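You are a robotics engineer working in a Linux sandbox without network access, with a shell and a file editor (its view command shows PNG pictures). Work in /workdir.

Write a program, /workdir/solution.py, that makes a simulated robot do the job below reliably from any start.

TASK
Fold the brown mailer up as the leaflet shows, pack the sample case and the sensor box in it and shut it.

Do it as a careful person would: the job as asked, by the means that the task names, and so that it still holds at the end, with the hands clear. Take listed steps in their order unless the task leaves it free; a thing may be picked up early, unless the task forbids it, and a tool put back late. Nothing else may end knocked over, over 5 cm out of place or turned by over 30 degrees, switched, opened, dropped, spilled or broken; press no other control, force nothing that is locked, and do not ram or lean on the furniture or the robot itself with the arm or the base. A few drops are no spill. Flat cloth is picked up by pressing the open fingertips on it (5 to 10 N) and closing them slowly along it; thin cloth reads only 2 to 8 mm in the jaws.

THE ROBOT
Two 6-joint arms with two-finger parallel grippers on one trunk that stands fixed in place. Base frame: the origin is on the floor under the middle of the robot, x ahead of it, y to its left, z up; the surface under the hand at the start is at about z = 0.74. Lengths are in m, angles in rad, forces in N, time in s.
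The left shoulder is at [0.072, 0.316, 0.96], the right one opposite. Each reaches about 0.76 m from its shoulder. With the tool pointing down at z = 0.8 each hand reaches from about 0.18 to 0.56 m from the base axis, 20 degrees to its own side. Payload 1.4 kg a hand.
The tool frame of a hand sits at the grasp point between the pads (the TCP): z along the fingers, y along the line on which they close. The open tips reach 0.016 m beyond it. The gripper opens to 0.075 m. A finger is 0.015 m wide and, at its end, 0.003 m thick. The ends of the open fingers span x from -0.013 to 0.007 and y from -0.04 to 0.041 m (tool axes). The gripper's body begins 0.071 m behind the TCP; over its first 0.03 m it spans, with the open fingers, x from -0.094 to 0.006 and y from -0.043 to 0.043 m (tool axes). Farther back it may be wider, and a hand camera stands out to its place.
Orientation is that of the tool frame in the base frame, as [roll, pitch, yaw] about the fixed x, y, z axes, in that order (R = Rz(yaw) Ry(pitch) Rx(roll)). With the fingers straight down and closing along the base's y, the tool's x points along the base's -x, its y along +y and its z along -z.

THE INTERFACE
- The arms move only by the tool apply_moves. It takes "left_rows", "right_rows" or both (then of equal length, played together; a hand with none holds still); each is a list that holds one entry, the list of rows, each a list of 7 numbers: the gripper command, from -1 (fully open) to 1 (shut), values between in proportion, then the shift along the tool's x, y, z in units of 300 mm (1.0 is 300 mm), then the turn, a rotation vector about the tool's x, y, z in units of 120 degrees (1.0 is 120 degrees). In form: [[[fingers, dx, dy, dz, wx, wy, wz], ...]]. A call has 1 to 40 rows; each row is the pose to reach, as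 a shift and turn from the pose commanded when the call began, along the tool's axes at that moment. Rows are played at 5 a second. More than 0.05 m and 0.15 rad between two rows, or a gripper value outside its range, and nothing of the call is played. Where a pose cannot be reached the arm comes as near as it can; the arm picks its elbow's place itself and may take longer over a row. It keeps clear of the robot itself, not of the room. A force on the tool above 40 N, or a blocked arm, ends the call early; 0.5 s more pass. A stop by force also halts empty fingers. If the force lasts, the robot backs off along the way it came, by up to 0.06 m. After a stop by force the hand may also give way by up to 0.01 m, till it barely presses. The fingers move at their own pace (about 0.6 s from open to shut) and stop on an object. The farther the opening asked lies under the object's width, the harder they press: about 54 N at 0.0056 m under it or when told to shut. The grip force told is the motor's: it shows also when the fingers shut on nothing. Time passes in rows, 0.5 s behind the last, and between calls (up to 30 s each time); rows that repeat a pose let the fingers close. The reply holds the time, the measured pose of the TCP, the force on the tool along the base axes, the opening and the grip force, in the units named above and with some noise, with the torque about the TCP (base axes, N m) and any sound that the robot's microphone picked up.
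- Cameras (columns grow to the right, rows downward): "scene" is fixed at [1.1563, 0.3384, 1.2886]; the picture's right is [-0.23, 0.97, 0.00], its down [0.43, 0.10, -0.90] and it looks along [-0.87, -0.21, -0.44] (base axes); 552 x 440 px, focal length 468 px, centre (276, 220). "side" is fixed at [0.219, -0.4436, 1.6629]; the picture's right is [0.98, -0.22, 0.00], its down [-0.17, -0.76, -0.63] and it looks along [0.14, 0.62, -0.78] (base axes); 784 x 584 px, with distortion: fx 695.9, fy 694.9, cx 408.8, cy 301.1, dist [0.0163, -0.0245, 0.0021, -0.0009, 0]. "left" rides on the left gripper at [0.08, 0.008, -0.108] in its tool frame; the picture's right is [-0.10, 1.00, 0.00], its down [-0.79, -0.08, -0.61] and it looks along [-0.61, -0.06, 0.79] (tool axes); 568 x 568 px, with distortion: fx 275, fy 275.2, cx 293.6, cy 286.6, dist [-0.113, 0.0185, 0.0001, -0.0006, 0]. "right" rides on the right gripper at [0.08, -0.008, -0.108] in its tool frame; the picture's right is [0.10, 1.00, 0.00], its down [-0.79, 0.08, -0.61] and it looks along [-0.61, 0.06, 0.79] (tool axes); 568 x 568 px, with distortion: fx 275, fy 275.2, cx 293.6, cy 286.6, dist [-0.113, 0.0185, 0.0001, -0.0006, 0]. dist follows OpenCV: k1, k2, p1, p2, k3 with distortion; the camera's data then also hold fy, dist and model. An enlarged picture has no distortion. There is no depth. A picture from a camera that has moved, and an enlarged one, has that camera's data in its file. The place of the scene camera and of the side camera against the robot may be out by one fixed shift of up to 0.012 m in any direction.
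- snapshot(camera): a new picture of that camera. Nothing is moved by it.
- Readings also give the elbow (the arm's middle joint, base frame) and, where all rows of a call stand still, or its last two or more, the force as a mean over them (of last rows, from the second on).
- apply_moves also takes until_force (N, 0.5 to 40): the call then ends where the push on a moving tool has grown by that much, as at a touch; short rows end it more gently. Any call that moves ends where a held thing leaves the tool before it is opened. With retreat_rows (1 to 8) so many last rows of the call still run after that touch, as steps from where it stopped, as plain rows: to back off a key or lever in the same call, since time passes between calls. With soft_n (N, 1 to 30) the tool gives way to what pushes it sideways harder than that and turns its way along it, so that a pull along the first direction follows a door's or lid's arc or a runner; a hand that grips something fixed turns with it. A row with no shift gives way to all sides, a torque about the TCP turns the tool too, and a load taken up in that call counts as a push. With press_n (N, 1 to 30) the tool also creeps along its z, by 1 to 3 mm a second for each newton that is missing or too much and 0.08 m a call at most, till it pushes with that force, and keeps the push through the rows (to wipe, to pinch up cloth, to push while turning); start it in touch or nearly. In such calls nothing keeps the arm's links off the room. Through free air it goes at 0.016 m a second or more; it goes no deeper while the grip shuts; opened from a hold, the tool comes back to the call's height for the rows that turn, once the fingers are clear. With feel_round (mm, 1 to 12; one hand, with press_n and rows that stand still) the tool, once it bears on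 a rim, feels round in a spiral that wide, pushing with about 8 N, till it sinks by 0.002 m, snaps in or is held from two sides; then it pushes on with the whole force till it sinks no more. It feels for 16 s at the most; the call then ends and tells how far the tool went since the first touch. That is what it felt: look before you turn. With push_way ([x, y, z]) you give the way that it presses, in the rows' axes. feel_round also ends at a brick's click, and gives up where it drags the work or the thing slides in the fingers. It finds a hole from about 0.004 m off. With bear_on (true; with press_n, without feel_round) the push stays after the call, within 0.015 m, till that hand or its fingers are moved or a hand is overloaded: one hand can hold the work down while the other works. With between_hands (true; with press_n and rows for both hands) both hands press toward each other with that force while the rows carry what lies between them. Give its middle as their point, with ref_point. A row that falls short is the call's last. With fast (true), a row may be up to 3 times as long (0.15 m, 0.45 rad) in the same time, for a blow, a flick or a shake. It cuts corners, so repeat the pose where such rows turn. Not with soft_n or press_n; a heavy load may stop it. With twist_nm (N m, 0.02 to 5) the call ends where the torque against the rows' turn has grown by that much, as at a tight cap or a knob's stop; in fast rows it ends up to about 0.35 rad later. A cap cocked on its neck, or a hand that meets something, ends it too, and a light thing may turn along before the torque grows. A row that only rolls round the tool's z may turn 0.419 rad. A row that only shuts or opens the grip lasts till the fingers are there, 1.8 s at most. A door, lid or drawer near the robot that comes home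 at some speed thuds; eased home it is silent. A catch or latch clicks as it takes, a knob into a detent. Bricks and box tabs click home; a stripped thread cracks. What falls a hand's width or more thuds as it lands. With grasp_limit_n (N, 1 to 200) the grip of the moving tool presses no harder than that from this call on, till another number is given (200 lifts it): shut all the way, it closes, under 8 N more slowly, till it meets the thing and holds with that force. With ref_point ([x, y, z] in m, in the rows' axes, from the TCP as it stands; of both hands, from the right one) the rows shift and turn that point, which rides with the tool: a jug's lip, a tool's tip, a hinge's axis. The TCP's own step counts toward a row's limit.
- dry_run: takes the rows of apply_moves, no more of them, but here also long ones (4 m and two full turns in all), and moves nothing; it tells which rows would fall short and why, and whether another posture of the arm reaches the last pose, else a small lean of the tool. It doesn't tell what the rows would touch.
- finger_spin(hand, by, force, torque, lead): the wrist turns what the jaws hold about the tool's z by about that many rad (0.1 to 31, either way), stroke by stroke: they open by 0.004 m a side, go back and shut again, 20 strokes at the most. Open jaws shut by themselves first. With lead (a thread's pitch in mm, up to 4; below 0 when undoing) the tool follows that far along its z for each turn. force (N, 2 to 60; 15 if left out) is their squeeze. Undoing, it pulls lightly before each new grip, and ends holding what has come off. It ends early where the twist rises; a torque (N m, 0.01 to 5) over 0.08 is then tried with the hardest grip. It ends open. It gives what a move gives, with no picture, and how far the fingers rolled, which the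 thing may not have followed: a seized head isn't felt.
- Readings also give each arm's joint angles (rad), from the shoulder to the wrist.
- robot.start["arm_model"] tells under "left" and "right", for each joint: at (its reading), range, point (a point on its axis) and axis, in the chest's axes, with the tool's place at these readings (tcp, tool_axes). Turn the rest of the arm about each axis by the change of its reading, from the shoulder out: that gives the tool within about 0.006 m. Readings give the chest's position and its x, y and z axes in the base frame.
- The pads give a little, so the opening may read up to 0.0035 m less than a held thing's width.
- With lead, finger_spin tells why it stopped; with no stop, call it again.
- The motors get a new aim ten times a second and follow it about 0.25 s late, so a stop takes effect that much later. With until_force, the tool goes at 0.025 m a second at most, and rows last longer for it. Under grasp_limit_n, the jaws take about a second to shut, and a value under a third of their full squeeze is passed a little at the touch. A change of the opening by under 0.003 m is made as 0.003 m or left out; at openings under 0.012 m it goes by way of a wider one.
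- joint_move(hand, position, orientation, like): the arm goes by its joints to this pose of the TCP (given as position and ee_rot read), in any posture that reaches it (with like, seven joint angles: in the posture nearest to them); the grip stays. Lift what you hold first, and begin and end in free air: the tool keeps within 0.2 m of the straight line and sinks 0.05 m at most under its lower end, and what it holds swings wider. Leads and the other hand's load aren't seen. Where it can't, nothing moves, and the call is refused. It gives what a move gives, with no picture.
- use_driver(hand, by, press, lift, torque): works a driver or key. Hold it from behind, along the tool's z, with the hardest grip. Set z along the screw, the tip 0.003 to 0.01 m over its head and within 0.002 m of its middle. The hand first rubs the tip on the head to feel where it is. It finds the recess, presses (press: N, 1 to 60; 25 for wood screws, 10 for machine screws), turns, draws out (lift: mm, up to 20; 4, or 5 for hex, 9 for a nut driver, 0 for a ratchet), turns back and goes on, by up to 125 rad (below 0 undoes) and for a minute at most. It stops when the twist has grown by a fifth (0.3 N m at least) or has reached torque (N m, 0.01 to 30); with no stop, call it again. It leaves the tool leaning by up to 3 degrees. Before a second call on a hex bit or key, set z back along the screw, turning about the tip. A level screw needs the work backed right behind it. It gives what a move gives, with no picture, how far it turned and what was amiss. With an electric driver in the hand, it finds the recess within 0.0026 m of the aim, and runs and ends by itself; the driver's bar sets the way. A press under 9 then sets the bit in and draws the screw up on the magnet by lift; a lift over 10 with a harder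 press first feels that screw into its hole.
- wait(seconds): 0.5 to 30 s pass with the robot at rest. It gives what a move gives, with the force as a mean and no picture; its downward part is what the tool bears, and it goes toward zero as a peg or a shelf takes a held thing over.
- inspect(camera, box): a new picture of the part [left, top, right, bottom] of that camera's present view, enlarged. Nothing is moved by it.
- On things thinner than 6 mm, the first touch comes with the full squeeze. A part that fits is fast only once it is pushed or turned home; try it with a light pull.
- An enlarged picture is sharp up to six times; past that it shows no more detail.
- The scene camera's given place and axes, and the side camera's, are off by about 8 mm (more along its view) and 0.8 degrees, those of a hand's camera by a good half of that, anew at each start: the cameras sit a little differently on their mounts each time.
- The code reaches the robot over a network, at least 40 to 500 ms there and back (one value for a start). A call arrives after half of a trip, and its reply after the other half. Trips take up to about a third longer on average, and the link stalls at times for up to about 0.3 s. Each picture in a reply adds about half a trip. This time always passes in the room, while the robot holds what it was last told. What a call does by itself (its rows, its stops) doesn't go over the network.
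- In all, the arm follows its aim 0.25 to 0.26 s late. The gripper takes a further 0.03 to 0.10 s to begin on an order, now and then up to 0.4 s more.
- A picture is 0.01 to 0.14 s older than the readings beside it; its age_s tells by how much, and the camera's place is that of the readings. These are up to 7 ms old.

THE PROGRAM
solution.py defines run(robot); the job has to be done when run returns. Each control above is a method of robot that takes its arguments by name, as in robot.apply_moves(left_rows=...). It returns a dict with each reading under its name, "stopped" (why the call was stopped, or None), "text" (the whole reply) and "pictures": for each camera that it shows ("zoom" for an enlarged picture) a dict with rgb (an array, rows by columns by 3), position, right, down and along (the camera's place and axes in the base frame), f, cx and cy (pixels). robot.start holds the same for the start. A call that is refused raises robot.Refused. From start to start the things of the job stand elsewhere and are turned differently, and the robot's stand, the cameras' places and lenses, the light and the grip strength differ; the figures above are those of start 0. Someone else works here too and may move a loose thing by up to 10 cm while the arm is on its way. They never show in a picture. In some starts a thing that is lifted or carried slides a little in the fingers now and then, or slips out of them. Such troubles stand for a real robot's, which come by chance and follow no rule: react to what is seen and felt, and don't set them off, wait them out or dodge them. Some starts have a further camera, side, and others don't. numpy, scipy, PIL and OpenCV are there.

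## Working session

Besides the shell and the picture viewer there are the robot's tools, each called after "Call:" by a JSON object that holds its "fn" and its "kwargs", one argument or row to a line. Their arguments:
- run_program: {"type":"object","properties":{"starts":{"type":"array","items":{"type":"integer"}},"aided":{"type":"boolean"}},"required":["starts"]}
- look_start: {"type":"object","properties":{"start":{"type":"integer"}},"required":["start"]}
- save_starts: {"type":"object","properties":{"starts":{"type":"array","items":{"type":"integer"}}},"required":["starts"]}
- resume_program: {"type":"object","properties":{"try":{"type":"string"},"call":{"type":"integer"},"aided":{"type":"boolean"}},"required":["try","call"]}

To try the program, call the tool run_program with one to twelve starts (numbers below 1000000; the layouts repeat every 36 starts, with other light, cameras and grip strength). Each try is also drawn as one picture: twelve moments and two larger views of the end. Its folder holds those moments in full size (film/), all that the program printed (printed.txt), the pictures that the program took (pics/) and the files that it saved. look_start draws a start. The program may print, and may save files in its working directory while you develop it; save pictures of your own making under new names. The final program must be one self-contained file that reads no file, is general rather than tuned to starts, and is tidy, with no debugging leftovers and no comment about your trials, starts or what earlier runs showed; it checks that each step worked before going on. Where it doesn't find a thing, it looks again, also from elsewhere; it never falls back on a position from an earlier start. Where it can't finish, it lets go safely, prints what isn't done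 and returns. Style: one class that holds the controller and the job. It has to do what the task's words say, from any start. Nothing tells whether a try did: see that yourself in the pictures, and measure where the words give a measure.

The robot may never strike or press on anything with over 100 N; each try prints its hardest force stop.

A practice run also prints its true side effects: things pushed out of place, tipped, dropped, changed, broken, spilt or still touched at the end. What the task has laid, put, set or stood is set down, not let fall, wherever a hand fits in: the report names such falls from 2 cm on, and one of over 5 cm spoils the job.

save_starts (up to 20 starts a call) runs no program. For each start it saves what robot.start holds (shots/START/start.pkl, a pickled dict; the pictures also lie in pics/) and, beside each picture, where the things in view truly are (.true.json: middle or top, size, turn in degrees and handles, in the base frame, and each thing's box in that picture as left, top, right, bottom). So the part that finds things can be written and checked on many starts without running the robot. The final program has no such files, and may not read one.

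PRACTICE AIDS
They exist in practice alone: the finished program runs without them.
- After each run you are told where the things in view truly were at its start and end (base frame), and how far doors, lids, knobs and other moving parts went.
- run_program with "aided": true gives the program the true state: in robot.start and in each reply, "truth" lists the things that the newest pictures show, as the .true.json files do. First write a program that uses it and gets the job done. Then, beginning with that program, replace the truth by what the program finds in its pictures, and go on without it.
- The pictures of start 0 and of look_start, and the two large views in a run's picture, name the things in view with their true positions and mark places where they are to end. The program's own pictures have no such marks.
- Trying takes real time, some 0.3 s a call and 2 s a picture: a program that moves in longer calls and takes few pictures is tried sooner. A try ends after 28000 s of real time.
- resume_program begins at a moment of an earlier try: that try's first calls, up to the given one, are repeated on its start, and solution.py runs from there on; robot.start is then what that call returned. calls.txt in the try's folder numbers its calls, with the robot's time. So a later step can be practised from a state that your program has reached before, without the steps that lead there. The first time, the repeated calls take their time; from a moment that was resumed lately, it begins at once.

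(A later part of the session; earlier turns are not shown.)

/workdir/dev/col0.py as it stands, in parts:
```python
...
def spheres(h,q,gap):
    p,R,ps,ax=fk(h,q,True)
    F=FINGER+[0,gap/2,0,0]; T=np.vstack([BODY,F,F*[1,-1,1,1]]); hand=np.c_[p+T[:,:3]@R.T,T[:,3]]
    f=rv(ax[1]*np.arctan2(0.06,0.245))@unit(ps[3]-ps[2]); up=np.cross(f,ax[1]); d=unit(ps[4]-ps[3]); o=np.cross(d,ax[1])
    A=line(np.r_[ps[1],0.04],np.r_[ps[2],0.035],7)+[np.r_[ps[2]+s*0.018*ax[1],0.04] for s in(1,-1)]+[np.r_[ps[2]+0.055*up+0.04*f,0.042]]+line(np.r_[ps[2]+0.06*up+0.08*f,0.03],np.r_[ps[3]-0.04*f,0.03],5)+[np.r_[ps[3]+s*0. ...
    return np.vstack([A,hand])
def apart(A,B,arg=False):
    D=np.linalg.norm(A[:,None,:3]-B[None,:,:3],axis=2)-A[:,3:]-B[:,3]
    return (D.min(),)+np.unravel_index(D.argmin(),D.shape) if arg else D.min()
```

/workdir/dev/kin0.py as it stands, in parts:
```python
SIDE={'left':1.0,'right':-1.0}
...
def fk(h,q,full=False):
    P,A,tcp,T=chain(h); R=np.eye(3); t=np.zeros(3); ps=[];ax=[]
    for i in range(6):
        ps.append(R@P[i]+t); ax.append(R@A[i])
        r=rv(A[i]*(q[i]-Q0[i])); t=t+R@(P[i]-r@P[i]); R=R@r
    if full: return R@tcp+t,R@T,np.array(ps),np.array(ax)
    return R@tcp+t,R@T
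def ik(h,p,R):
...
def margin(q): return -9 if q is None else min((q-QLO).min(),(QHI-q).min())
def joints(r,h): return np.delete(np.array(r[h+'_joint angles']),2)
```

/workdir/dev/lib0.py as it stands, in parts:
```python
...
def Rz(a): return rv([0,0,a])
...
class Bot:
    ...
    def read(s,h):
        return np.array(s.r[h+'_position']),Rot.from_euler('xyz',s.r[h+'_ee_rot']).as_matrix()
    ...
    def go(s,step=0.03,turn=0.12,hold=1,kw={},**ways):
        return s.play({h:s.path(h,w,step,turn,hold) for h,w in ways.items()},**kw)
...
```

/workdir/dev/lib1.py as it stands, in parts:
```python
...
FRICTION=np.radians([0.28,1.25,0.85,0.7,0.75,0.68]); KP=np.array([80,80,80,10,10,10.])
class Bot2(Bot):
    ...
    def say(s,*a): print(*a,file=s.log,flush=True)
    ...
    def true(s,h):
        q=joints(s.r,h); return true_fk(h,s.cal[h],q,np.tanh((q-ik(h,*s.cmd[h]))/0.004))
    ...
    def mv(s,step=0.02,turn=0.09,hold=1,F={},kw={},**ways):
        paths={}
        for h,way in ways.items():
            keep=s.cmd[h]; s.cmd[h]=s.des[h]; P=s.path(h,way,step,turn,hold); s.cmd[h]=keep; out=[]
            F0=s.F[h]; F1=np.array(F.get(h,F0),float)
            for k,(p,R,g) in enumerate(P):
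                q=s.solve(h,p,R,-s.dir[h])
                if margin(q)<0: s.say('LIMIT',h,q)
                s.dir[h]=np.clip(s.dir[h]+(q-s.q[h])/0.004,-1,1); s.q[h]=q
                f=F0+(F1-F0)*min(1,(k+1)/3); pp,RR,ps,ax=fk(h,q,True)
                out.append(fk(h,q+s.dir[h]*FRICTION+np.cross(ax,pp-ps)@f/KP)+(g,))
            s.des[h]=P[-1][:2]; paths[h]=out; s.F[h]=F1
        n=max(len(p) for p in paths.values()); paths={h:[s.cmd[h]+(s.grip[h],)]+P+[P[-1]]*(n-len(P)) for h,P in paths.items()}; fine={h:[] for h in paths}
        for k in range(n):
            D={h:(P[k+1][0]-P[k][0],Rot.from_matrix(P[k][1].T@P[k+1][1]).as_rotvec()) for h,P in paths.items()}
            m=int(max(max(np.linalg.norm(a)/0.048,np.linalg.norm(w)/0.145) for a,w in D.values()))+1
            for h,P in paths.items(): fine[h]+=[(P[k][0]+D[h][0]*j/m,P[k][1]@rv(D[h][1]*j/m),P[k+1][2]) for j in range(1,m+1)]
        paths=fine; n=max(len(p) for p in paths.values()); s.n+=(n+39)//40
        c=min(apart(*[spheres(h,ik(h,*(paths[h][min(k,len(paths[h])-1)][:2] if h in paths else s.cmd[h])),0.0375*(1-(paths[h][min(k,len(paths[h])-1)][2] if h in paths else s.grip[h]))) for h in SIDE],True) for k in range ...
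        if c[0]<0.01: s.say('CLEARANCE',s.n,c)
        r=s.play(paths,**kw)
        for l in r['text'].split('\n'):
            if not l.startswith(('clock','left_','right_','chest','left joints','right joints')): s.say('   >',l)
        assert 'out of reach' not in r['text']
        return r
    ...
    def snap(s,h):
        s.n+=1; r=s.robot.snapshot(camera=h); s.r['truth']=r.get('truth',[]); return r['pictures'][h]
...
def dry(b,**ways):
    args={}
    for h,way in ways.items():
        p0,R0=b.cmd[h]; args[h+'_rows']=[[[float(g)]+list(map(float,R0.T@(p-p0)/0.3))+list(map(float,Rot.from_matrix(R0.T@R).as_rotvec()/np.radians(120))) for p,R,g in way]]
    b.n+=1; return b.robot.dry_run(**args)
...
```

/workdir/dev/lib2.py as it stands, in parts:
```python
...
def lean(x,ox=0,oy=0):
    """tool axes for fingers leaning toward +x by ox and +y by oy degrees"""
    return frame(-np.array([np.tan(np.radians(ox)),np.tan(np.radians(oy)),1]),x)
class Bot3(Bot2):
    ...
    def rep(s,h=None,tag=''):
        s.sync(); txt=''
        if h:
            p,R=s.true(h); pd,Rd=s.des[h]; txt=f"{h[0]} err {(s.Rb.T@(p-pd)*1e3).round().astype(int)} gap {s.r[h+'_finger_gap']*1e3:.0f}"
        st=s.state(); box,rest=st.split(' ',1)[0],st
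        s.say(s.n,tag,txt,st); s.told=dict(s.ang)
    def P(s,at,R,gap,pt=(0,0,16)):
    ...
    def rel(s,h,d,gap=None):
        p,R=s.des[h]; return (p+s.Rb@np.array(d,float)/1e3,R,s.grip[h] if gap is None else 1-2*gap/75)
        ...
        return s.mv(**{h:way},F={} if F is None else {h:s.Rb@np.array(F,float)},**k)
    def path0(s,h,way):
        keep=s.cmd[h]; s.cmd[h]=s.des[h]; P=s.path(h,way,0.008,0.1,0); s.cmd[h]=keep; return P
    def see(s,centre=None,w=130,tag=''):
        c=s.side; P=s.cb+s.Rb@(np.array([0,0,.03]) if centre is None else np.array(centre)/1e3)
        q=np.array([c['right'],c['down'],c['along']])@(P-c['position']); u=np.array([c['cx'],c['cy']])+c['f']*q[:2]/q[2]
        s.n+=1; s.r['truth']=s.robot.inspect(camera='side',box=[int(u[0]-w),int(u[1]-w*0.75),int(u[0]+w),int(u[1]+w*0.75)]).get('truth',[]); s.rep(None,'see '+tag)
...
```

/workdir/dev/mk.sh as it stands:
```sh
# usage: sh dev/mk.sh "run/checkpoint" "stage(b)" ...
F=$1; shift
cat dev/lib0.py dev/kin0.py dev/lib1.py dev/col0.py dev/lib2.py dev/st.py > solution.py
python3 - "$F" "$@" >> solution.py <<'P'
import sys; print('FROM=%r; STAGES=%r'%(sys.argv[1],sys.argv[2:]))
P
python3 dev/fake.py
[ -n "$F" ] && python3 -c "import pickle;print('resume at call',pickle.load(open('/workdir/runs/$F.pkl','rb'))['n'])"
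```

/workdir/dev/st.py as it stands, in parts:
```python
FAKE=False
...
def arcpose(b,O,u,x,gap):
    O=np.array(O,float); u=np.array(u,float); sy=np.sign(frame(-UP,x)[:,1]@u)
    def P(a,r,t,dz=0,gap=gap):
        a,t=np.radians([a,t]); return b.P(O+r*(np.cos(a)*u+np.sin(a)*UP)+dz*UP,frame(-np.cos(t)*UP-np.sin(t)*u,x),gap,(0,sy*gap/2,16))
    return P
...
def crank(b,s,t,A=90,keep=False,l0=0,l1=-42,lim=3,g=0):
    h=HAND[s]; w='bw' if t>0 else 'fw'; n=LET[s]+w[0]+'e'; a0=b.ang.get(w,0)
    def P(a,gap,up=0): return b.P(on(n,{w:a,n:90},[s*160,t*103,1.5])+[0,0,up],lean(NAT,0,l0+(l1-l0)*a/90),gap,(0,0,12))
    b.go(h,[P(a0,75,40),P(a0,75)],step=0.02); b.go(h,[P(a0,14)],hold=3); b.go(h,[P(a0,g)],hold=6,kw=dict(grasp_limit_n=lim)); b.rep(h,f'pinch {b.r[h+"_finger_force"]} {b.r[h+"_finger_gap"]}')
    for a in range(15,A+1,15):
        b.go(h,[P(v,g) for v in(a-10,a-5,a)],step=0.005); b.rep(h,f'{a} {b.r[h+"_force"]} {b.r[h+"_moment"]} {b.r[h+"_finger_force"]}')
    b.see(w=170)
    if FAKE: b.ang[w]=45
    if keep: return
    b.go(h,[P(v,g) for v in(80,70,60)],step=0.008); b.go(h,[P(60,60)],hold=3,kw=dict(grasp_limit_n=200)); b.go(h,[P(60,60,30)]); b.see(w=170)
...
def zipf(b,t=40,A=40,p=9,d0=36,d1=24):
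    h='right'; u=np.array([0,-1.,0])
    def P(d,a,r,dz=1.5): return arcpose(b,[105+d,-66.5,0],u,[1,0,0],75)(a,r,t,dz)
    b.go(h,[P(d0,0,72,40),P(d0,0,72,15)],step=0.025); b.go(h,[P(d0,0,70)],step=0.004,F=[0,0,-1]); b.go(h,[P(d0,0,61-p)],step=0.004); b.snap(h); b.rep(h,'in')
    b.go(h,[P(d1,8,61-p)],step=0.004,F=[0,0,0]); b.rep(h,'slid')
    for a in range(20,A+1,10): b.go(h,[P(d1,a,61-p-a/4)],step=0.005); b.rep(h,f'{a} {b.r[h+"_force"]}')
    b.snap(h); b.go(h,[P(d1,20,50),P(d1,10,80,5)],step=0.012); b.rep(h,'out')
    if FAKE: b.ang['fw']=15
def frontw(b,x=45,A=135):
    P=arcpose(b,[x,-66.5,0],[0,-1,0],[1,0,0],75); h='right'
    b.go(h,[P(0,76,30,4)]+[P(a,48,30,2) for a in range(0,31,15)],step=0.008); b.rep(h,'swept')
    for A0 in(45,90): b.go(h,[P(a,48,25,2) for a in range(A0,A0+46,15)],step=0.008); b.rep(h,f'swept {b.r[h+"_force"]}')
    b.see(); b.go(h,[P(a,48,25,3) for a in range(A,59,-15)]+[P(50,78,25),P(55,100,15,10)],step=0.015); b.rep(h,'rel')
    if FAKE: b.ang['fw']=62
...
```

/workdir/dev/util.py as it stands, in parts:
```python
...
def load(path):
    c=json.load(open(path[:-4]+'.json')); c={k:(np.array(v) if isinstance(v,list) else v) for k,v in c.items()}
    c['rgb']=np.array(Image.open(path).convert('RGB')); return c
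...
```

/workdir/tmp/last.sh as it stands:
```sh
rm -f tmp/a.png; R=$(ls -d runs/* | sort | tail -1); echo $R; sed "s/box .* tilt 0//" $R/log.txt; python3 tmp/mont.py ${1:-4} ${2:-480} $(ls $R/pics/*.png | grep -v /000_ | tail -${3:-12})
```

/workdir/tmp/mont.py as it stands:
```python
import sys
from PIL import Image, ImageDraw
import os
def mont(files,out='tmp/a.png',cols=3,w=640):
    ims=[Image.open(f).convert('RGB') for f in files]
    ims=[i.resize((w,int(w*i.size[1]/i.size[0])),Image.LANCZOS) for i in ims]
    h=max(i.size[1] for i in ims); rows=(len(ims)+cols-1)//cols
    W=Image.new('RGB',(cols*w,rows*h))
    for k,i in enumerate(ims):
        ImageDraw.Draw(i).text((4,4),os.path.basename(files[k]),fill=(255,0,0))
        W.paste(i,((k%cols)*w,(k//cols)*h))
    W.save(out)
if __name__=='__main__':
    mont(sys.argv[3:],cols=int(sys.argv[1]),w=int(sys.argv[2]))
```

View /workdir/tmp/a.png

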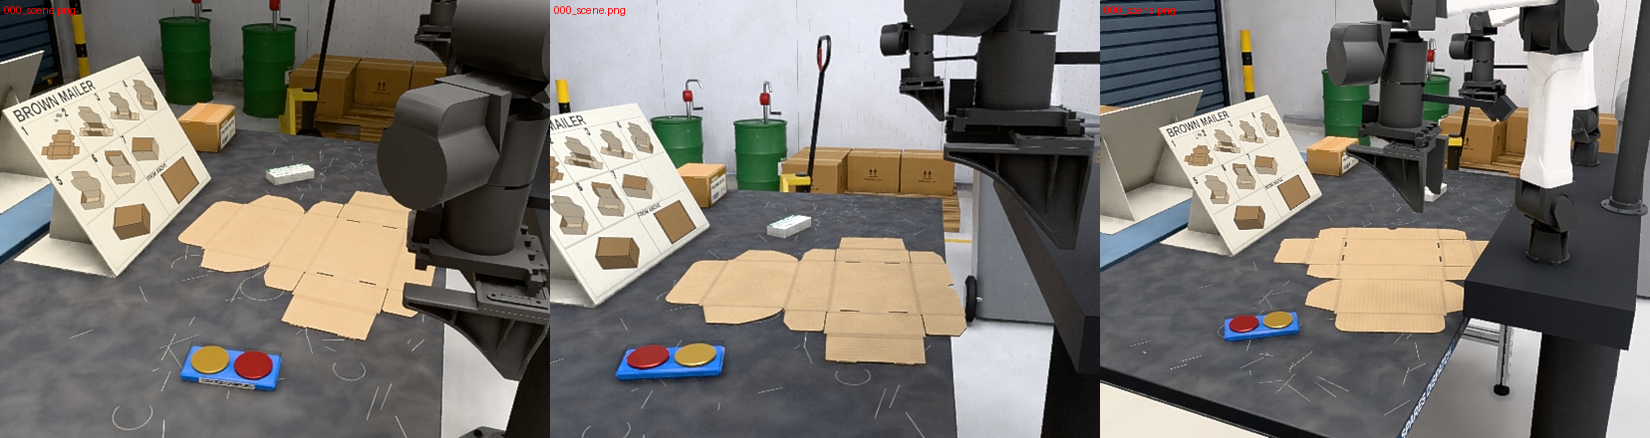

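```bash
cd /workdir; cat >> dev/st.py <<'E'
def probe(b):
    import re; rng=np.random.default_rng(0); out=[]; h='right'
    while len(out)<70:
        R=lean(Rz(rng.uniform(-np.pi,np.pi))@[1,0,0],rng.uniform(-50,15),rng.uniform(-50,30)); p=np.array([0.40,rng.uniform(-0.42,0.08),rng.uniform(0.76,0.93)])
        P=[p-[0.008*k,0,0] for k in range(40)]; P=[q for q in P if margin(ik(h,q,R))>0.02]
        if len(P)<15 or P[0][0]<0.33 or P[0][0]-P[-1][0]>0.008*len(P): continue
        if min(apart(spheres(h,ik(h,q,R),0.075),spheres('left',b.q['left'],0.075)) for q in P)<0.02: continue
        t=dry(b,right=[(q,R,-1) for q in P])['text']; m=re.search(r"row (\d+): ([^;]*);",t)
        out.append((P,R,m and (int(m[1]),m[2])))
    pickle.dump(out,open('probe.pkl','wb')); b.say(t[:600])
E
cat dev/lib0.py dev/kin0.py dev/lib1.py dev/col0.py dev/lib2.py dev/st.py > solution.py; echo "FROM=''; STAGES=['probe(b)']" >> solution.py
```

```text
(no output)
```

Call:
{"fn": "run_program", "kwargs": {
  "starts": [14]
}}

```text
start 14: the program ran to its end; ended at 13 s after 70 calls; force stops 0; side effects: none; picture: runs/027_start14/film.png
truly, at the start (base frame, m): brown mailer middle [0.366, 0.078, 0.741], turned -94.0 degrees; sample case middle [0.484, 0.337, 0.749], turned -36.0 degrees; brown mailer inside top [0.37, 0.078, 0.743], turned -94.0 degrees; sensor box middle [0.458, -0.275, 0.75], turned -55.0 degrees; brown mailer right wall top middle [0.352, -0.098, 0.741], turned to 0.0 degrees (shut 90.0, open 0.0); brown mailer right outer wall middle [0.355, -0.062, 0.741], turned to 0.0 degrees (shut 90.0, open 0.0); brown mailer right inner wall middle [0.349, -0.133, 0.741], turned to 0.0 degrees (shut 90.0, open 0.0); brown mailer right front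 ear middle [0.258, -0.049, 0.741], turned to -0.0 degrees (shut 90.0, open 0.0); brown mailer right back ear middle [0.453, -0.063, 0.741], turned to 0.0 degrees (shut 90.0, open 0.0); brown mailer front wall middle [0.267, 0.086, 0.741], turned to 0.0 degrees (shut 90.0, open 0.0); brown mailer back wall middle [0.465, 0.071, 0.741], turned to -0.0 degrees (shut 90.0, open 0.0); brown mailer right lid wing middle [0.554, -0.058, 0.741], turned to 0.0 degrees (shut 90.0, open 0.0); brown mailer left inner wall middle [0.382, 0.29, 0.741], turned to 0.0 degrees (shut 90.0, open 0.0); brown mailer lid middle [0.562, 0.063, 0.741], turned to -0.0 degrees (shut 90.0, open 0.0); brown mailer left front ear middle [0.278, 0.22, 0.741], turned to -0.0 degrees (shut 90.0, open 0.0); brown mailer left wall top middle [0.379, 0.255, 0.741], turned to 0.0 degrees (shut 90.0, open 0.0)
truly, at the end (base frame, m): brown mailer middle [0.366, 0.078, 0.741], turned -94.0 degrees; sample case middle [0.484, 0.337, 0.749], turned -36.0 degrees; brown mailer inside top [0.37, 0.078, 0.743], turned -94.0 degrees; sensor box middle [0.458, -0.275, 0.75], turned -55.0 degrees; brown mailer right wall top middle [0.352, -0.098, 0.741], turned to 0.0 degrees (shut 90.0, open 0.0); brown mailer right outer wall middle [0.355, -0.062, 0.741], turned to 0.0 degrees (shut 90.0, open 0.0); brown mailer right inner wall middle [0.349, -0.133, 0.741], turned to 0.0 degrees (shut 90.0, open 0.0); brown mailer right front ear middle [0.258, -0.049, 0.741], turned to -0.0 degrees (shut 90.0, open 0.0); brown mailer right back ear middle [0.453, -0.063, 0.741], turned to 0.0 degrees (shut 90.0, open 0.0); brown mailer front wall middle [0.267, 0.086, 0.741], turned to 0.0 degrees (shut 90.0, open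 0.0); brown mailer back wall middle [0.465, 0.071, 0.741], turned to -0.0 degrees (shut 90.0, open 0.0); brown mailer right lid wing middle [0.554, -0.058, 0.741], turned to 0.0 degrees (shut 90.0, open 0.0); brown mailer left inner wall middle [0.382, 0.29, 0.741], turned to 0.0 degrees (shut 90.0, open 0.0); brown mailer lid middle [0.562, 0.063, 0.741], turned to -0.0 degrees (shut 90.0, open 0.0); brown mailer left front ear middle [0.278, 0.22, 0.741], turned to -0.0 degrees (shut 90.0, open 0.0); brown mailer left wall top middle [0.379, 0.255, 0.741], turned to 0.0 degrees (shut 90.0, open 0.0)
truly, parts that move: brown mailer right wall top turns from 90 (shut) to 0 (open) degrees: 0 at the start, 0 to 0 on the way, 0 at the end; brown mailer right outer wall turns from 90 (shut) to 0 (open) degrees: 0 at the start, 0 to 0 on the way, 0 at the end; brown mailer right inner wall turns from 90 (shut) to 0 (open) degrees: 0 at the start, 0 to 0 on the way, 0 at the end; brown mailer right front ear turns from 90 (shut) to 0 (open) degrees: -0 at the start, -0 to -0 on the way, -0 at the end; brown mailer right back ear turns from 90 (shut) to 0 (open) degrees: 0 at the start, 0 to 0 on the way, 0 at the end; brown mailer front wall turns from 90 (shut) to 0 (open) degrees: 0 at the start, 0 to 0 on the way, 0 at the end; brown mailer back wall turns from 90 (shut) to 0 (open) degrees: -0 at the start, -0 to -0 on the way, -0 at the end; brown mailer right lid wing turns from 90 (shut) to 0 (open) degrees: 0 at the start, 0 to 0 on the way, 0 at the end
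```

```bash
cd /workdir; cat runs/027_start14/log.txt | cut -c1-700; cat > tmp/beam.py <<'E'
for f in 'lib0 kin0 lib1 col0'.split(): exec(open(f'/workdir/dev/{f}.py').read())
from collections import Counter
D=pickle.load(open('/workdir/runs/027_start14/probe.pkl','rb'))
print(Counter(d[2] and d[2][1] for d in D))
S=[(np.array([spheres('right',ik('right',p,R),0.075)[9:] for p in P]),m) for P,R,m in D]
def clear(A,xb,z0,z1):
    d=np.stack([A[...,0]-xb,np.maximum(z0-A[...,2],A[...,2]-z1)],-1)
    return (np.linalg.norm(np.maximum(d,0),axis=-1)+np.minimum(d.max(-1),0)-A[...,3])
best=[]
for xb in np.arange(0.09,0.16,0.005):
  for z0 in np.arange(0.70,0.86,0.01):
    for z1 in np.arange(0.87,0.93,0.005):
        c=np.array([clear(A[m[0]-1],xb,z0,z1).min() for A,m in S if m and 'body' in m[1]]); best.append((np.median(abs(c-np.median(c))),xb,z0,z1,np.median(c)))
best.sort(); print(np.array(best[:8]))
_,xb,z0,z1,_=best[0]
for A,m in S:
    if m and 'body' in m[1]: c=clear(A[m[0]-1],xb,z0,z1); print(c.argmin()+9,round(c.min()*1e3),A[m[0]-1][c.argmin()].round(2),end=' | ')
print(); print(sorted(round(clear(A[:m[0]-1] if m else A,xb,z0,z1).min()*1e3) for A,m in S if not m or m[0]>1))
E
python3 tmp/beam.py
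```

```text
== probe(b)
right hand would fall short: row 23, 24, 25, 26, 27, 28, 29, 30, 31, 32, 33, 34, 35, 36, 37, 38, 39, 40 (row 23: the arm would meet the robot's body; short by 0.007 m and 0.0 rad; no clear posture reaches the last pose from here)
CHECKPOINT probe 70Traceback (most recent call last):
  File "/workdir/tmp/beam.py", line 4, in <module>
    print(Counter(d[2] and d[2][1] for d in D))
          ~~~~~~~^^^^^^^^^^^^^^^^^^^^^^^^^^^^^
    self.update(iterable, **kwds)
    ~~~~~~~~~~~^^^^^^^^^^^^^^^^^^
    _count_elements(self, iterable)
    ~~~~~~~~~~~~~~~^^^^^^^^^^^^^^^^
  File "/workdir/tmp/beam.py", line 4, in <genexpr>
    print(Counter(d[2] and d[2][1] for d in D))
                  ~^^^
IndexError: string index out of range
```

```bash
cd /workdir; sed -i "s/open('probe.pkl','wb')/open('beam.pkl','wb')/" dev/st.py; cat dev/lib0.py dev/kin0.py dev/lib1.py dev/col0.py dev/lib2.py dev/st.py > solution.py; echo "FROM='024_start14/pe1-1'; STAGES=['free(b,-1,200)','away(b)','probe(b)']" >> solution.py
cat >> solution.py <<'E'
def away(b): b.go('left',[(np.array([0.3,0.4,0.95]),b.des['left'][1])],step=0.04); b.go('right',[(np.array([0.4,-0.2,0.9]),b.des['right'][1])],step=0.04)
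E
```

```text
(no output)
```

Call:
{"fn": "resume_program", "kwargs": {
  "try": "024_start14",
  "call": 30
}}

```text
start 14: the program ran to its end; ended at 75 s after 74 calls; force stops 0; side effects: none; picture: runs/028_start14/film.png
truly, at the start (base frame, m): brown mailer middle [0.366, 0.078, 0.741], turned -94.0 degrees; sample case middle [0.484, 0.337, 0.749], turned -36.0 degrees; brown mailer inside top [0.37, 0.078, 0.743], turned -94.0 degrees; sensor box middle [0.458, -0.275, 0.75], turned -55.0 degrees; brown mailer right wall top middle [0.352, -0.098, 0.741], turned to 0.0 degrees (shut 90.0, open 0.0); brown mailer right outer wall middle [0.355, -0.062, 0.741], turned to 0.0 degrees (shut 90.0, open 0.0); brown mailer right inner wall middle [0.349, -0.133, 0.741], turned to 0.0 degrees (shut 90.0, open 0.0); brown mailer right front ear middle [0.258, -0.049, 0.741], turned to -0.0 degrees (shut 90.0, open 0.0); brown mailer right back ear middle [0.453, -0.063, 0.741], turned to 0.0 degrees (shut 90.0, open 0.0); brown mailer front wall middle [0.267, 0.086, 0.741], turned to 0.0 degrees (shut 90.0, open 0.0); brown mailer back wall middle [0.465, 0.071, 0.741], turned to -0.0 degrees (shut 90.0, open 0.0); brown mailer right lid wing middle [0.554, -0.058, 0.741], turned to 0.0 degrees (shut 90.0, open 0.0); brown mailer left inner wall middle [0.382, 0.29, 0.741], turned to 0.0 degrees (shut 90.0, open 0.0); brown mailer lid middle [0.562, 0.063, 0.741], turned to -0.0 degrees (shut 90.0, open 0.0); brown mailer left front ear middle [0.278, 0.22, 0.741], turned to -0.0 degrees (shut 90.0, open 0.0); brown mailer left wall top middle [0.379, 0.255, 0.741], turned to 0.0 degrees (shut 90.0, open 0.0)
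truly, at the end (base frame, m): brown mailer middle [0.393, 0.001, 0.741], turned -90.0 degrees; sample case middle [0.484, 0.337, 0.749], turned -36.0 degrees; brown mailer inside top [0.397, 0.001, 0.743], turned -90.0 degrees; sensor box middle [0.466, -0.293, 0.75], turned -60.0 degrees; brown mailer right inner wall middle [0.395, -0.211, 0.742], turned to 0.1 degrees (shut 90.0, open 0.0); brown mailer right wall top middle [0.394, -0.175, 0.742], turned to 0.1 degrees (shut 90.0, open 0.0); brown mailer right outer wall middle [0.394, -0.14, 0.742], turned to 0.1 degrees (shut 90.0, open 0.0); brown mailer right back ear middle [0.492, -0.133, 0.742], turned to 0.0 degrees (shut 90.0, open 0.0); brown mailer right front ear middle [0.296, -0.134, 0.747], turned to 11.0 degrees (shut 90.0, open 0.0); brown mailer right lid wing middle [0.592, -0.118, 0.742], turned to 0.0 degrees (shut 90.0, open 0.0); brown mailer back wall middle [0.492, 0.002, 0.742], turned to 0.0 degrees (shut 90.0, open 0.0); brown mailer front wall middle [0.294, 0.001, 0.742], turned to 0.0 degrees (shut 90.0, open 0.0); brown mailer left inner wall middle [0.391, 0.214, 0.742], turned to -0.0 degrees (shut 90.0, open 0.0); brown mailer lid middle [0.59, 0.003, 0.742], turned to -0.0 degrees (shut 90.0, open 0.0); brown mailer left wall top middle [0.392, 0.178, 0.742], turned to -0.0 degrees (shut 90.0, open 0.0); brown mailer left front ear middle [0.294, 0.135, 0.742], turned to 0.0 degrees (shut 90.0, open 0.0)
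truly, parts that move: brown mailer right wall top turns from 90 (shut) to 0 (open) degrees: 0 at the start, 0 to 0.1 on the way, 0.1 at the end; brown mailer right outer wall turns from 90 (shut) to 0 (open) degrees: 0 at the start, 0 to 0.1 on the way, 0.1 at the end; brown mailer right inner wall turns from 90 (shut) to 0 (open) degrees: 0 at the start, 0 to 0.1 on the way, 0.1 at the end; brown mailer right front ear turns from 90 (shut) to 0 (open) degrees: -0 at the start, -0 to 11 on the way, 11 at the end; brown mailer right back ear turns from 90 (shut) to 0 (open) degrees: 0 at the start, 0 to 0 on the way, 0 at the end; brown mailer front wall turns from 90 (shut) to 0 (open) degrees: 0 at the start, 0 to 0 on the way, 0 at the end; brown mailer back wall turns from 90 (shut) to 0 (open) degrees: -0 at the start, -0 to -0 on the way, 0 at the end; brown mailer right lid wing turns from 90 (shut) to 0 (open) degrees: 0 at the start, 0 to 0 on the way, 0 at the end
```

```bash
cd /workdir; R=$(ls -d runs/* | sort | tail -1); sed -i "s#runs/027_start14/probe.pkl#$R/beam.pkl#" tmp/beam.py; python3 tmp/beam.py
```

```text
Counter({"the arm would meet the robot's body": 55, None: 14, 'joint 6 at its end (1 is at the shoulder)': 1})
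[[ 0.0043  0.16    0.81    0.87   -0.002 ]
 [ 0.0043  0.16    0.7     0.87   -0.002 ]
 [ 0.0043  0.16    0.71    0.87   -0.002 ]
 [ 0.0043  0.16    0.72    0.87   -0.002 ]
 [ 0.0043  0.16    0.73    0.87   -0.002 ]
 [ 0.0043  0.16    0.74    0.87   -0.002 ]
 [ 0.0043  0.16    0.75    0.87   -0.002 ]
 [ 0.0043  0.16    0.76    0.87   -0.002 ]]
58 -20 [ 0.07 -0.52  0.86  0.01] | 66 3 [ 0.15 -0.41  0.89  0.01] | 52 -4 [ 0.17 -0.25  0.87  0.01] | 50 -4 [ 0.16 -0.06  0.86  0.01] | 58 5 [0.18 0.12 0.83 0.01] | 66 57 [ 0.2  -0.42  0.93  0.01] | 47 -10 [ 0.13 -0.35  0.88  0.02] | 59 -6 [ 0.15 -0.36  0.87  0.  ] | 41 -5 [0.17 0.06 0.83 0.02] | 69 -16 [ 0.16 -0.45  0.86  0.01] | 58 1 [ 0.17 -0.08  0.81  0.01] | 57 -3 [0.15 0.05 0.88 0.01] | 47 -2 [ 0.18 -0.16  0.87  0.02] | 48 -9 [0.08 0.04 0.86 0.  ] | 58 -2 [0.17 0.1  0.84 0.01] | 63 -10 [ 0.16 -0.12  0.87  0.01] | 55 -6 [ 0.15 -0.09  0.88  0.01] | 48 33 [ 0.14 -0.36  0.91  0.  ] | 47 -1 [ 0.17 -0.19  0.79  0.02] | 59 -4 [ 0.09 -0.4   0.87  0.  ] | 58 -3 [0.17 0.   0.84 0.01] | 66 3 [ 0.18 -0.13  0.86  0.01] | 52 -6 [ 0.16 -0.17  0.87  0.01] | 48 34 [ 0.14 -0.29  0.91  0.  ] | 58 2 [ 0.18 -0.18  0.81  0.01] | 47 -1 [ 0.18 -0.38  0.84  0.02] | 61 -2 [ 0.17 -0.34  0.86  0.01] | 50 -2 [ 0.17 -0.05  0.87  0.01] | 50 86 [ 0.23 -0.19  0.93  0.01] | 47 2 [ 0.18 -0.03  0.83  0.02] | 58 1 [ 0.17 -0.17  0.83  0.01] | 66 0 [ 0.17 -0.33  0.81  0.01] | 47 -2 [0.18 0.   0.86 0.02] | 58 -8 [ 0.14 -0.08  0.87  0.01] | 55 65 [ 0.22 -0.28  0.92  0.01] | 47 -9 [ 0.17 -0.34  0.87  0.02] | 47 27 [ 0.12 -0.31  0.92  0.02] | 63 -4 [ 0.16 -0.12  0.86  0.01] | 48 -2 [ 0.07 -0.16  0.87  0.  ] | 66 7 [ 0.18 -0.33  0.82  0.01] | 61 -8 [ 0.15 -0.13  0.87  0.01] | 66 -2 [ 0.17 -0.3   0.86  0.01] | 51 -10 [ 0.16 -0.26  0.87  0.01] | 57 -7 [ 0.15 -0.09  0.88  0.01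] | 59 9 [ 0.14 -0.18  0.88  0.  ] | 47 8 [ 0.12 -0.27  0.9   0.02] | 47 -13 [ 0.17 -0.12  0.87  0.02] | 47 15 [ 0.1  -0.26  0.9   0.02] | 49 5 [ 0.17 -0.31  0.88  0.  ] | 61 -5 [ 0.15 -0.15  0.87  0.01] | 50 -7 [ 0.16 -0.09  0.87  0.01] | 69 2 [ 0.17 -0.4   0.83  0.01] | 47 -7 [ 0.17 -0.11  0.83  0.02] | 49 -5 [ 0.16 -0.23  0.87  0.  ] | 66 2 [ 0.17 -0.43  0.83  0.01] | 
[-20, -10, -9, -8, -8, -7, -6, -5, -5, -5, -5, -4, -4, -3, -3, -2, -2, -1, -1, 0, 1, 1, 2, 3, 3, 3, 3, 4, 4, 5, 6, 6, 6, 6, 6, 6, 7, 8, 8, 9, 9, 9, 9, 9, 10, 10, 10, 10, 11, 12, 12, 13, 13, 15, 17, 18, 19, 25, 27, 29, 32, 33, 33, 34, 42, 47, 62, 71, 93]
```

```bash
cd /workdir; cat >> dev/col0.py <<'E'
def selfgap(h,q,gap):
    S=spheres(h,q,gap); A=S[15:]
    d=np.c_[A[:,0]-0.160,abs(A[:,1])-0.45,abs(A[:,2]-0.835)-0.042]
    c=np.linalg.norm(np.maximum(d,0),axis=1)+np.minimum(d.max(1),0)-A[:,3]
    own=np.vstack([S[:5],[[0.06,0.3*SIDE[h],z,0.05] for z in(0.89,0.93)]])
    return min(c.min(),apart(own,S[20:]))
E
cat > tmp/beam2.py <<'E'
for f in 'lib0 kin0 lib1 col0'.split(): exec(open(f'/workdir/dev/{f}.py').read())
D=pickle.load(open('/workdir/runs/028_start14/beam.pkl','rb'))
print(sorted(round(1e3*selfgap('right',ik('right',P[m[0]-1],R),0.075)) for P,R,m in D if m and 'body' in m[1]))
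print(sorted(round(1e3*min(selfgap('right',ik('right',p,R),0.075) for p in (P[:m[0]-1] if m else P))) for P,R,m in D if not m or m[0]>1))
E
python3 tmp/beam2.py
python3 - <<'E'
s=open('/workdir/dev/lib1.py').read()
s=s.replace("        if c[0]<0.01: s.say('CLEARANCE',s.n,c)\n","        if c[0]<0.01: s.say('CLEARANCE',s.n,c)\n        for h,P in paths.items():\n            c=min(selfgap(h,ik(h,p,R),0.0375*(1-g)) for p,R,g in P)\n            if c<0.012: s.say('CLEARBODY',s.n,h,round(c*1e3))\n")
open('/workdir/dev/lib1.py','w').write(s)
E
sh dev/mk.sh 024_start14/pe1-1 "zipf(b)" "frontw(b,65)" "pe(b,1,1,92)" "spatb(b)";  sh dev/mk.sh 024_start14/pe1-1 "spat(b,psi=35)"
```

```text
[-17, -16, -16, -15, -14, -13, -13, -13, -13, -12, -12, -11, -11, -10, -10, -9, -9, -8, -8, -7, -7, -6, -6, -6, -5, -5, -5, -4, -4, -3, -3, -2, -2, -2, -2, -2, -1, -1, -1, 0, 0, 1, 2, 2, 2, 2, 2, 2, 3, 3, 4, 5, 5, 5, 7]
[-17, -16, -15, -13, -11, -11, -9, -9, -9, -8, -8, -8, -8, -7, -6, -6, -5, -4, -4, -3, -3, -2, -1, -1, 0, 0, 1, 1, 2, 2, 2, 2, 3, 3, 4, 4, 4, 5, 5, 5, 6, 6, 6, 6, 6, 7, 7, 8, 9, 9, 10, 10, 10, 10, 10, 11, 11, 11, 12, 13, 13, 15, 18, 18, 22, 25, 33, 38, 45]
== zipf(b)
CLEARBODY 31 right -6
CLEARBODY 32 right -11
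CLEARBODY 33 right -5
CLEARBODY 35 right 10
CLEARBODY 40 right -3
== frontw(b,65)
CLEARBODY 41 right -2
== pe(b,1,1,92)
== spatb(b)

resume at call 30
== spat(b,psi=35)
CLEARBODY 31 right -32
CLEARBODY 32 right -28
CLEARBODY 34 right -37
LIMIT right [ 0.2782  0.7646  2.9584 -1.5385  0.9728  1.1586]
CLEARBODY 35 right -30
CLEARBODY 37 right -22
CLEARBODY 38 right -8
CLEARBODY 42 right -31
CLEARBODY 43 right -7

resume at call 30
```

```bash
cd /workdir; sed -i 's/P(0,76,30,4)\]+\[P(a,48,30,2)/P(0,74,25,4)]+[P(a,48,25,2)/; s/P(d1,10,80,5)/P(d1,10,72,5)/' dev/st.py; sh dev/mk.sh 024_start14/pe1-1 "zipf(b,27,p=7)" "frontw(b,65)" "pe(b,1,1,92)" "spatb(b)"
```

```text
== zipf(b,27,p=7)
== frontw(b,65)
== pe(b,1,1,92)
== spatb(b)

resume at call 30
```

Call:
{"fn": "resume_program", "kwargs": {
  "try": "024_start14",
  "call": 30,
  "aided": true
}}

```text
start 14: the program ran to its end; ended at 121 s after 36 calls; force stops 0; side effects: mailer is still touched; picture: runs/029_start14/film.png
truly, at the start (base frame, m): brown mailer middle [0.366, 0.078, 0.741], turned -94.0 degrees; sample case middle [0.484, 0.337, 0.749], turned -36.0 degrees; brown mailer inside top [0.37, 0.078, 0.743], turned -94.0 degrees; sensor box middle [0.458, -0.275, 0.75], turned -55.0 degrees; brown mailer right wall top middle [0.352, -0.098, 0.741], turned to 0.0 degrees (shut 90.0, open 0.0); brown mailer right outer wall middle [0.355, -0.062, 0.741], turned to 0.0 degrees (shut 90.0, open 0.0); brown mailer right inner wall middle [0.349, -0.133, 0.741], turned to 0.0 degrees (shut 90.0, open 0.0); brown mailer right front ear middle [0.258, -0.049, 0.741], turned to -0.0 degrees (shut 90.0, open 0.0); brown mailer right back ear middle [0.453, -0.063, 0.741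], turned to 0.0 degrees (shut 90.0, open 0.0); brown mailer front wall middle [0.267, 0.086, 0.741], turned to 0.0 degrees (shut 90.0, open 0.0); brown mailer back wall middle [0.465, 0.071, 0.741], turned to -0.0 degrees (shut 90.0, open 0.0); brown mailer right lid wing middle [0.554, -0.058, 0.741], turned to 0.0 degrees (shut 90.0, open 0.0); brown mailer left inner wall middle [0.382, 0.29, 0.741], turned to 0.0 degrees (shut 90.0, open 0.0); brown mailer lid middle [0.562, 0.063, 0.741], turned to -0.0 degrees (shut 90.0, open 0.0); brown mailer left front ear middle [0.278, 0.22, 0.741], turned to -0.0 degrees (shut 90.0, open 0.0); brown mailer left wall top middle [0.379, 0.255, 0.741], turned to 0.0 degrees (shut 90.0, open 0.0)
truly, at the end (base frame, m): brown mailer middle [0.364, 0.015, 0.741], turned -105.0 degrees; sample case middle [0.484, 0.337, 0.749], turned -36.0 degrees; brown mailer inside top [0.368, 0.014, 0.743], turned -105.0 degrees; sensor box middle [0.466, -0.293, 0.75], turned -60.0 degrees; brown mailer right back ear middle [0.425, -0.138, 0.752], turned to 19.0 degrees (shut 90.0, open 0.0); brown mailer left outer wall middle [0.4, 0.152, 0.742], turned to 0.0 degrees (shut 90.0, open 0.0); brown mailer back wall middle [0.46, -0.01, 0.742], turned to 0.6 degrees (shut 90.0, open 0.0); brown mailer right lid wing middle [0.524, -0.153, 0.742], turned to 0.0 degrees (shut 90.0, open 0.0); brown mailer left back ear middle [0.493, 0.121, 0.742], turned to 0.0 degrees (shut 90.0, open 0.0); brown mailer left wall top middle [0.409, 0.186, 0.742], turned to -0.0 degrees (shut 90.0, open 0.0); brown mailer front wall middle [0.269, 0.041, 0.742], turned to 1.0 degrees (shut 90.0, open 0.0); brown mailer left front ear middle [0.304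, 0.171, 0.742], turned to 0.0 degrees (shut 90.0, open 0.0); brown mailer right wall top middle [0.319, -0.156, 0.742], turned to 0.1 degrees (shut 90.0, open 0.0); brown mailer right inner wall middle [0.31, -0.19, 0.742], turned to 0.1 degrees (shut 90.0, open 0.0); brown mailer right outer wall middle [0.328, -0.121, 0.742], turned to 0.0 degrees (shut 90.0, open 0.0); brown mailer left inner wall middle [0.418, 0.22, 0.742], turned to -0.0 degrees (shut 90.0, open 0.0)
truly, parts that move: brown mailer right wall top turns from 90 (shut) to 0 (open) degrees: 0 at the start, 0 to 0.1 on the way, 0.1 at the end; brown mailer right outer wall turns from 90 (shut) to 0 (open) degrees: 0 at the start, 0 to 0.1 on the way, 0 at the end; brown mailer right inner wall turns from 90 (shut) to 0 (open) degrees: 0 at the start, 0 to 0.1 on the way, 0.1 at the end; brown mailer right front ear turns from 90 (shut) to 0 (open) degrees: -0 at the start, -0 to 11.8 on the way, 11.8 at the end; brown mailer right back ear turns from 90 (shut) to 0 (open) degrees: 0 at the start, 0 to 39 on the way, 19 at the end; brown mailer front wall turns from 90 (shut) to 0 (open) degrees: 0 at the start, 0 to 1.1 on the way, 1 at the end; brown mailer back wall turns from 90 (shut) to 0 (open) degrees: -0 at the start, -0 to 13.9 on the way, 0.6 at the end; brown mailer right lid wing turns from 90 (shut) to 0 (open) degrees: 0 at the start, 0 to 0 on the way, 0 at the end
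```

```bash
cd /workdir; sh tmp/last.sh 4 400 8
```

```text
runs/029_start14
== zipf(b,27,p=7)
34 in r err [  5 -18  -4] gap 75 box [393.   1.] -90.0 
35 slid r err [ 2 -4 -2] gap 75 box [393.   1.] -90.0 
36 20 [-1.8, 0.9, -4.9] r err [-1 -1  0] gap 75 box [393.   1.] -90.0 
37 30 [-0.6, 0.0, -4.6] r err [ 0 -1  0] gap 75 box [393.   1.] -90.0 
38 40 [-0.8, -0.6, -4.6] r err [0 0 0] gap 75 box [393.   1.] -90.0 
40 out r err [ 4 -2 -1] gap 75 box [393.   1.] -90.0 
CHECKPOINT zipf27p7 40
== frontw(b,65)
41 swept r err [-3 -5 -4] gap 75 box [393.   1.] -90.0 
42 swept [-4.5, -5.5, 1.3] r err [ 0 -1 -1] gap 75 box [393.   1.] -90.0 
43 swept [-5.4, -4.9, 1.1] r err [ 0 -1 -1] gap 75 box [393.   1.] -90.0 
44 see   box [393.   1.] -90.0 
45 rel r err [-1  2  1] gap 75 box [393.   1.] -90.0 
CHECKPOINT frontw65 45
== pe(b,1,1,92)
50 pried r err [ 1 -2 -5] gap 75 box [393.   1.] -90.0 rbe=27
51 rel r err [-4 -3 -2] gap 75 box [393.   1.] -90.0 rbe=8
CHECKPOINT pe1192 51
== spatb(b)
54 down r err [1 3 3] gap 75 box [393.   1.] -90.0 
55 in r err [6 4 4] gap 75 box [393.   1.] -90.0 rbe=18
57 in r err [8 5 4] gap 75 box [393.   1.] -90.0 rbe=22
58 10 [12.2, -4.8, -2.4] r err [ 6  2 -5] gap 75 box [393.   1.] -90.0 rbe=28
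59 20 [10.8, -4.4, -3.9] r err [ 13   3 -14] gap 75 box [393.   1.] -90.0 rbe=29
60 40 [10.5, -4.0, -7.8] r err [ 15   7 -25] gap 75 box [393.   1.] -90.0 rbe=34 bw=5
61 60 [13.4, -2.4, -9.7] r err [ 15  14 -31] gap 75 box [393.   1.] -90.0 rbe=36 bw=12
62 80 [12.6, -3.8, -10.8] r err [ 19  16 -36] gap 75 box [387.   3.] -92.0 rbe=38
63 100 [12.1, -6.4, -10.8] r err [ 20  20 -36] gap 75 box [375.   8.] -99.0 
64 see   box [375.   8.] -99.0 
65 out r err [ 1  0 -2] gap 75 box [364.  15.] -105.0 rbe=19 bw=1
66 see   box [364.  15.] -105.0 
CHECKPOINT spatb 66
```

View /workdir/tmp/a.png

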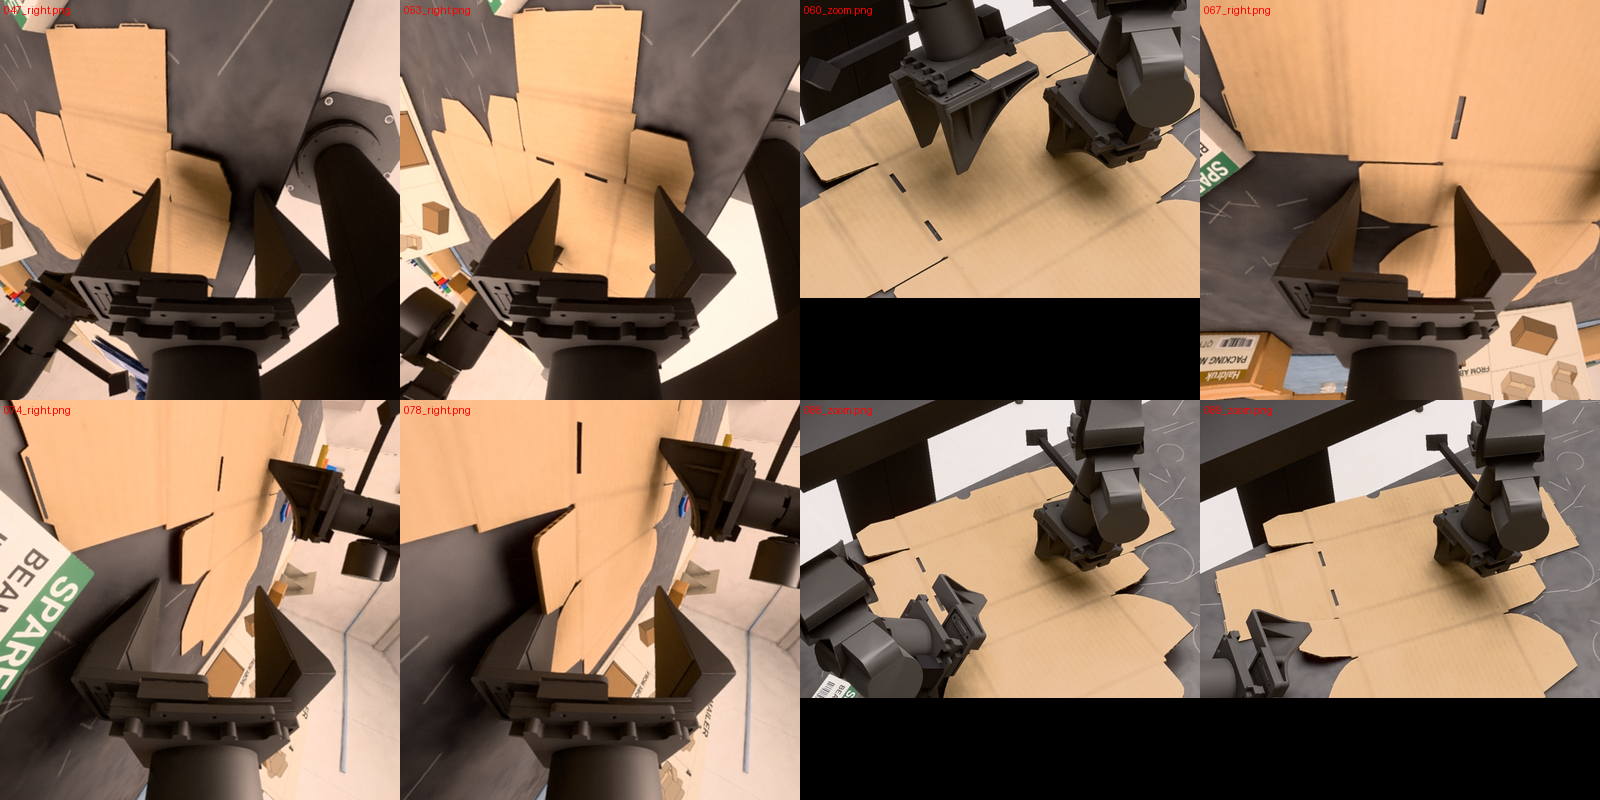

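```bash
cd /workdir; python3 - <<'E'
s=open('/workdir/dev/lib2.py').read()
s=s.replace("    def path0(s,h,way):","""    def force(s,h):
        q=joints(s.r,h); p,R,ps,ax=fk(h,q,True); J=np.cross(ax,p+0.012*R[:,2]-ps); tau=KP*(ik(h,*s.cmd[h])-q-0.7*s.dir[h]*FRICTION); w=1/(KP*FRICTION)
        return s.Rb.T@np.linalg.lstsq(np.r_[J*w[:,None],np.eye(3)/30],np.r_[tau*w,0,0,0],rcond=None)[0]
    def err(s,h,pt=(0,0,16)):
        p,R=s.true(h); pd,Rd=s.des[h]; return s.Rb.T@(p-pd+(R-Rd)@np.array(pt)/1e3)*1e3
    def stiff(s,h):
        p,R,ps,ax=fk(h,s.q[h],True); J=np.cross(ax,p-ps); return s.Rb.T@np.linalg.inv(J.T@(J/KP[:,None]))@s.Rb/1e3
    def fix(s,h,mask=(1,1,1),tol=1.5,n=4,fmax=15):
        for i in range(n):
            e=s.err(h)*mask
            if np.linalg.norm(e)<tol or FAKE: break
            F=s.Rb.T@s.F[h]-(s.stiff(h)@e)*mask; F*=min(1,fmax/np.linalg.norm(F)); s.go(h,[(None,)],F=F,hold=2)
    def touch(s,h,up=0.5):
        s.go(h,[s.rel(h,[0,0,-7])],step=0.002,hold=0); e=s.err(h); s.say('touch at',e[2]-7)
        s.go(h,[s.rel(h,[0,0,(7 if FAKE else e[2])+up])],hold=1); return 0 if FAKE else e[2]-7
    def path0(s,h,way):""")
s=s.replace("""gap {s.r[h+'_finger_gap']*1e3:.0f}\"""","""F {s.force(h).round(1)}"+(f" gap {s.r[h+'_finger_gap']*1e3:.1f}" if 0.0005<s.r[h+'_finger_gap']<0.074 else '')""")
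s=s.replace("s.say(s.n,tag,txt,st); s.told=dict(s.ang)","box=st[:st.index(']')+7]; s.say(s.n,tag,txt,st[len(box):] if box==s.told.get('box') else st); s.told=dict(s.ang,box=box)")
open('/workdir/dev/lib2.py','w').write(s)
E
cat >> dev/st.py <<'E'
def zipf(b,t=27,A=40,p=7,d0=40,d1=24):
    h='right'; u=np.array([0,-1.,0])
    def P(d,a,r,dz=0): return arcpose(b,[105+d,-66.5,0],u,[1,0,0],75)(a,r,t,dz+z0)
    z0=1; b.go(h,[P(d0,0,70,40),P(d0,0,70,15)],step=0.025); b.go(h,[P(d0,0,70)],step=0.004); b.fix(h,(1,1,0)); z0+=b.touch(h)+1
    b.go(h,[P(d0,0,59-p)],step=0.004); b.rep(h,'in'); b.fix(h,(1,1,0)); b.snap(h); b.rep(h,'in')
    b.go(h,[P(d1,8,61-p)],step=0.004); b.rep(h,'slid'); b.fix(h); b.rep(h,'slid')
    for a in range(16,A+1,8): b.go(h,[P(d1,a,61-p-a/5)],step=0.005); b.fix(h,n=2); b.rep(h,f'{a} {b.ang["fw"]}')
    b.snap(h); b.go(h,[P(d1,20,50),P(d1,10,72,5)],step=0.012,F=[0,0,0]); b.rep(h,'out')
    if FAKE: b.ang['fw']=15
    assert b.ang['fw']>5
def frontw(b,x=45,A=135):
    P=arcpose(b,[x,-66.5,0],[0,-1,0],[1,0,0],75); h='right'
    b.go(h,[P(0,74,25,7),P(0,52,25,7)],step=0.008); b.fix(h); b.rep(h,'in')
    for a in range(15,A+1,15): b.go(h,[P(a,50,25,3)],step=0.006); b.fix(h,n=1); b.rep(h,f'{a}')
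    b.see(); b.go(h,[P(a,48,25,3) for a in range(A,59,-15)]+[P(50,78,25),P(55,100,15,10)],step=0.015,F=[0,0,0]); b.rep(h,'rel')
    if FAKE: b.ang['fw']=62
E
sh dev/mk.sh 024_start14/pe1-1 "zipf(b)" "frontw(b,65)"
```

```text
== zipf(b)
== frontw(b,65)

resume at call 30
```

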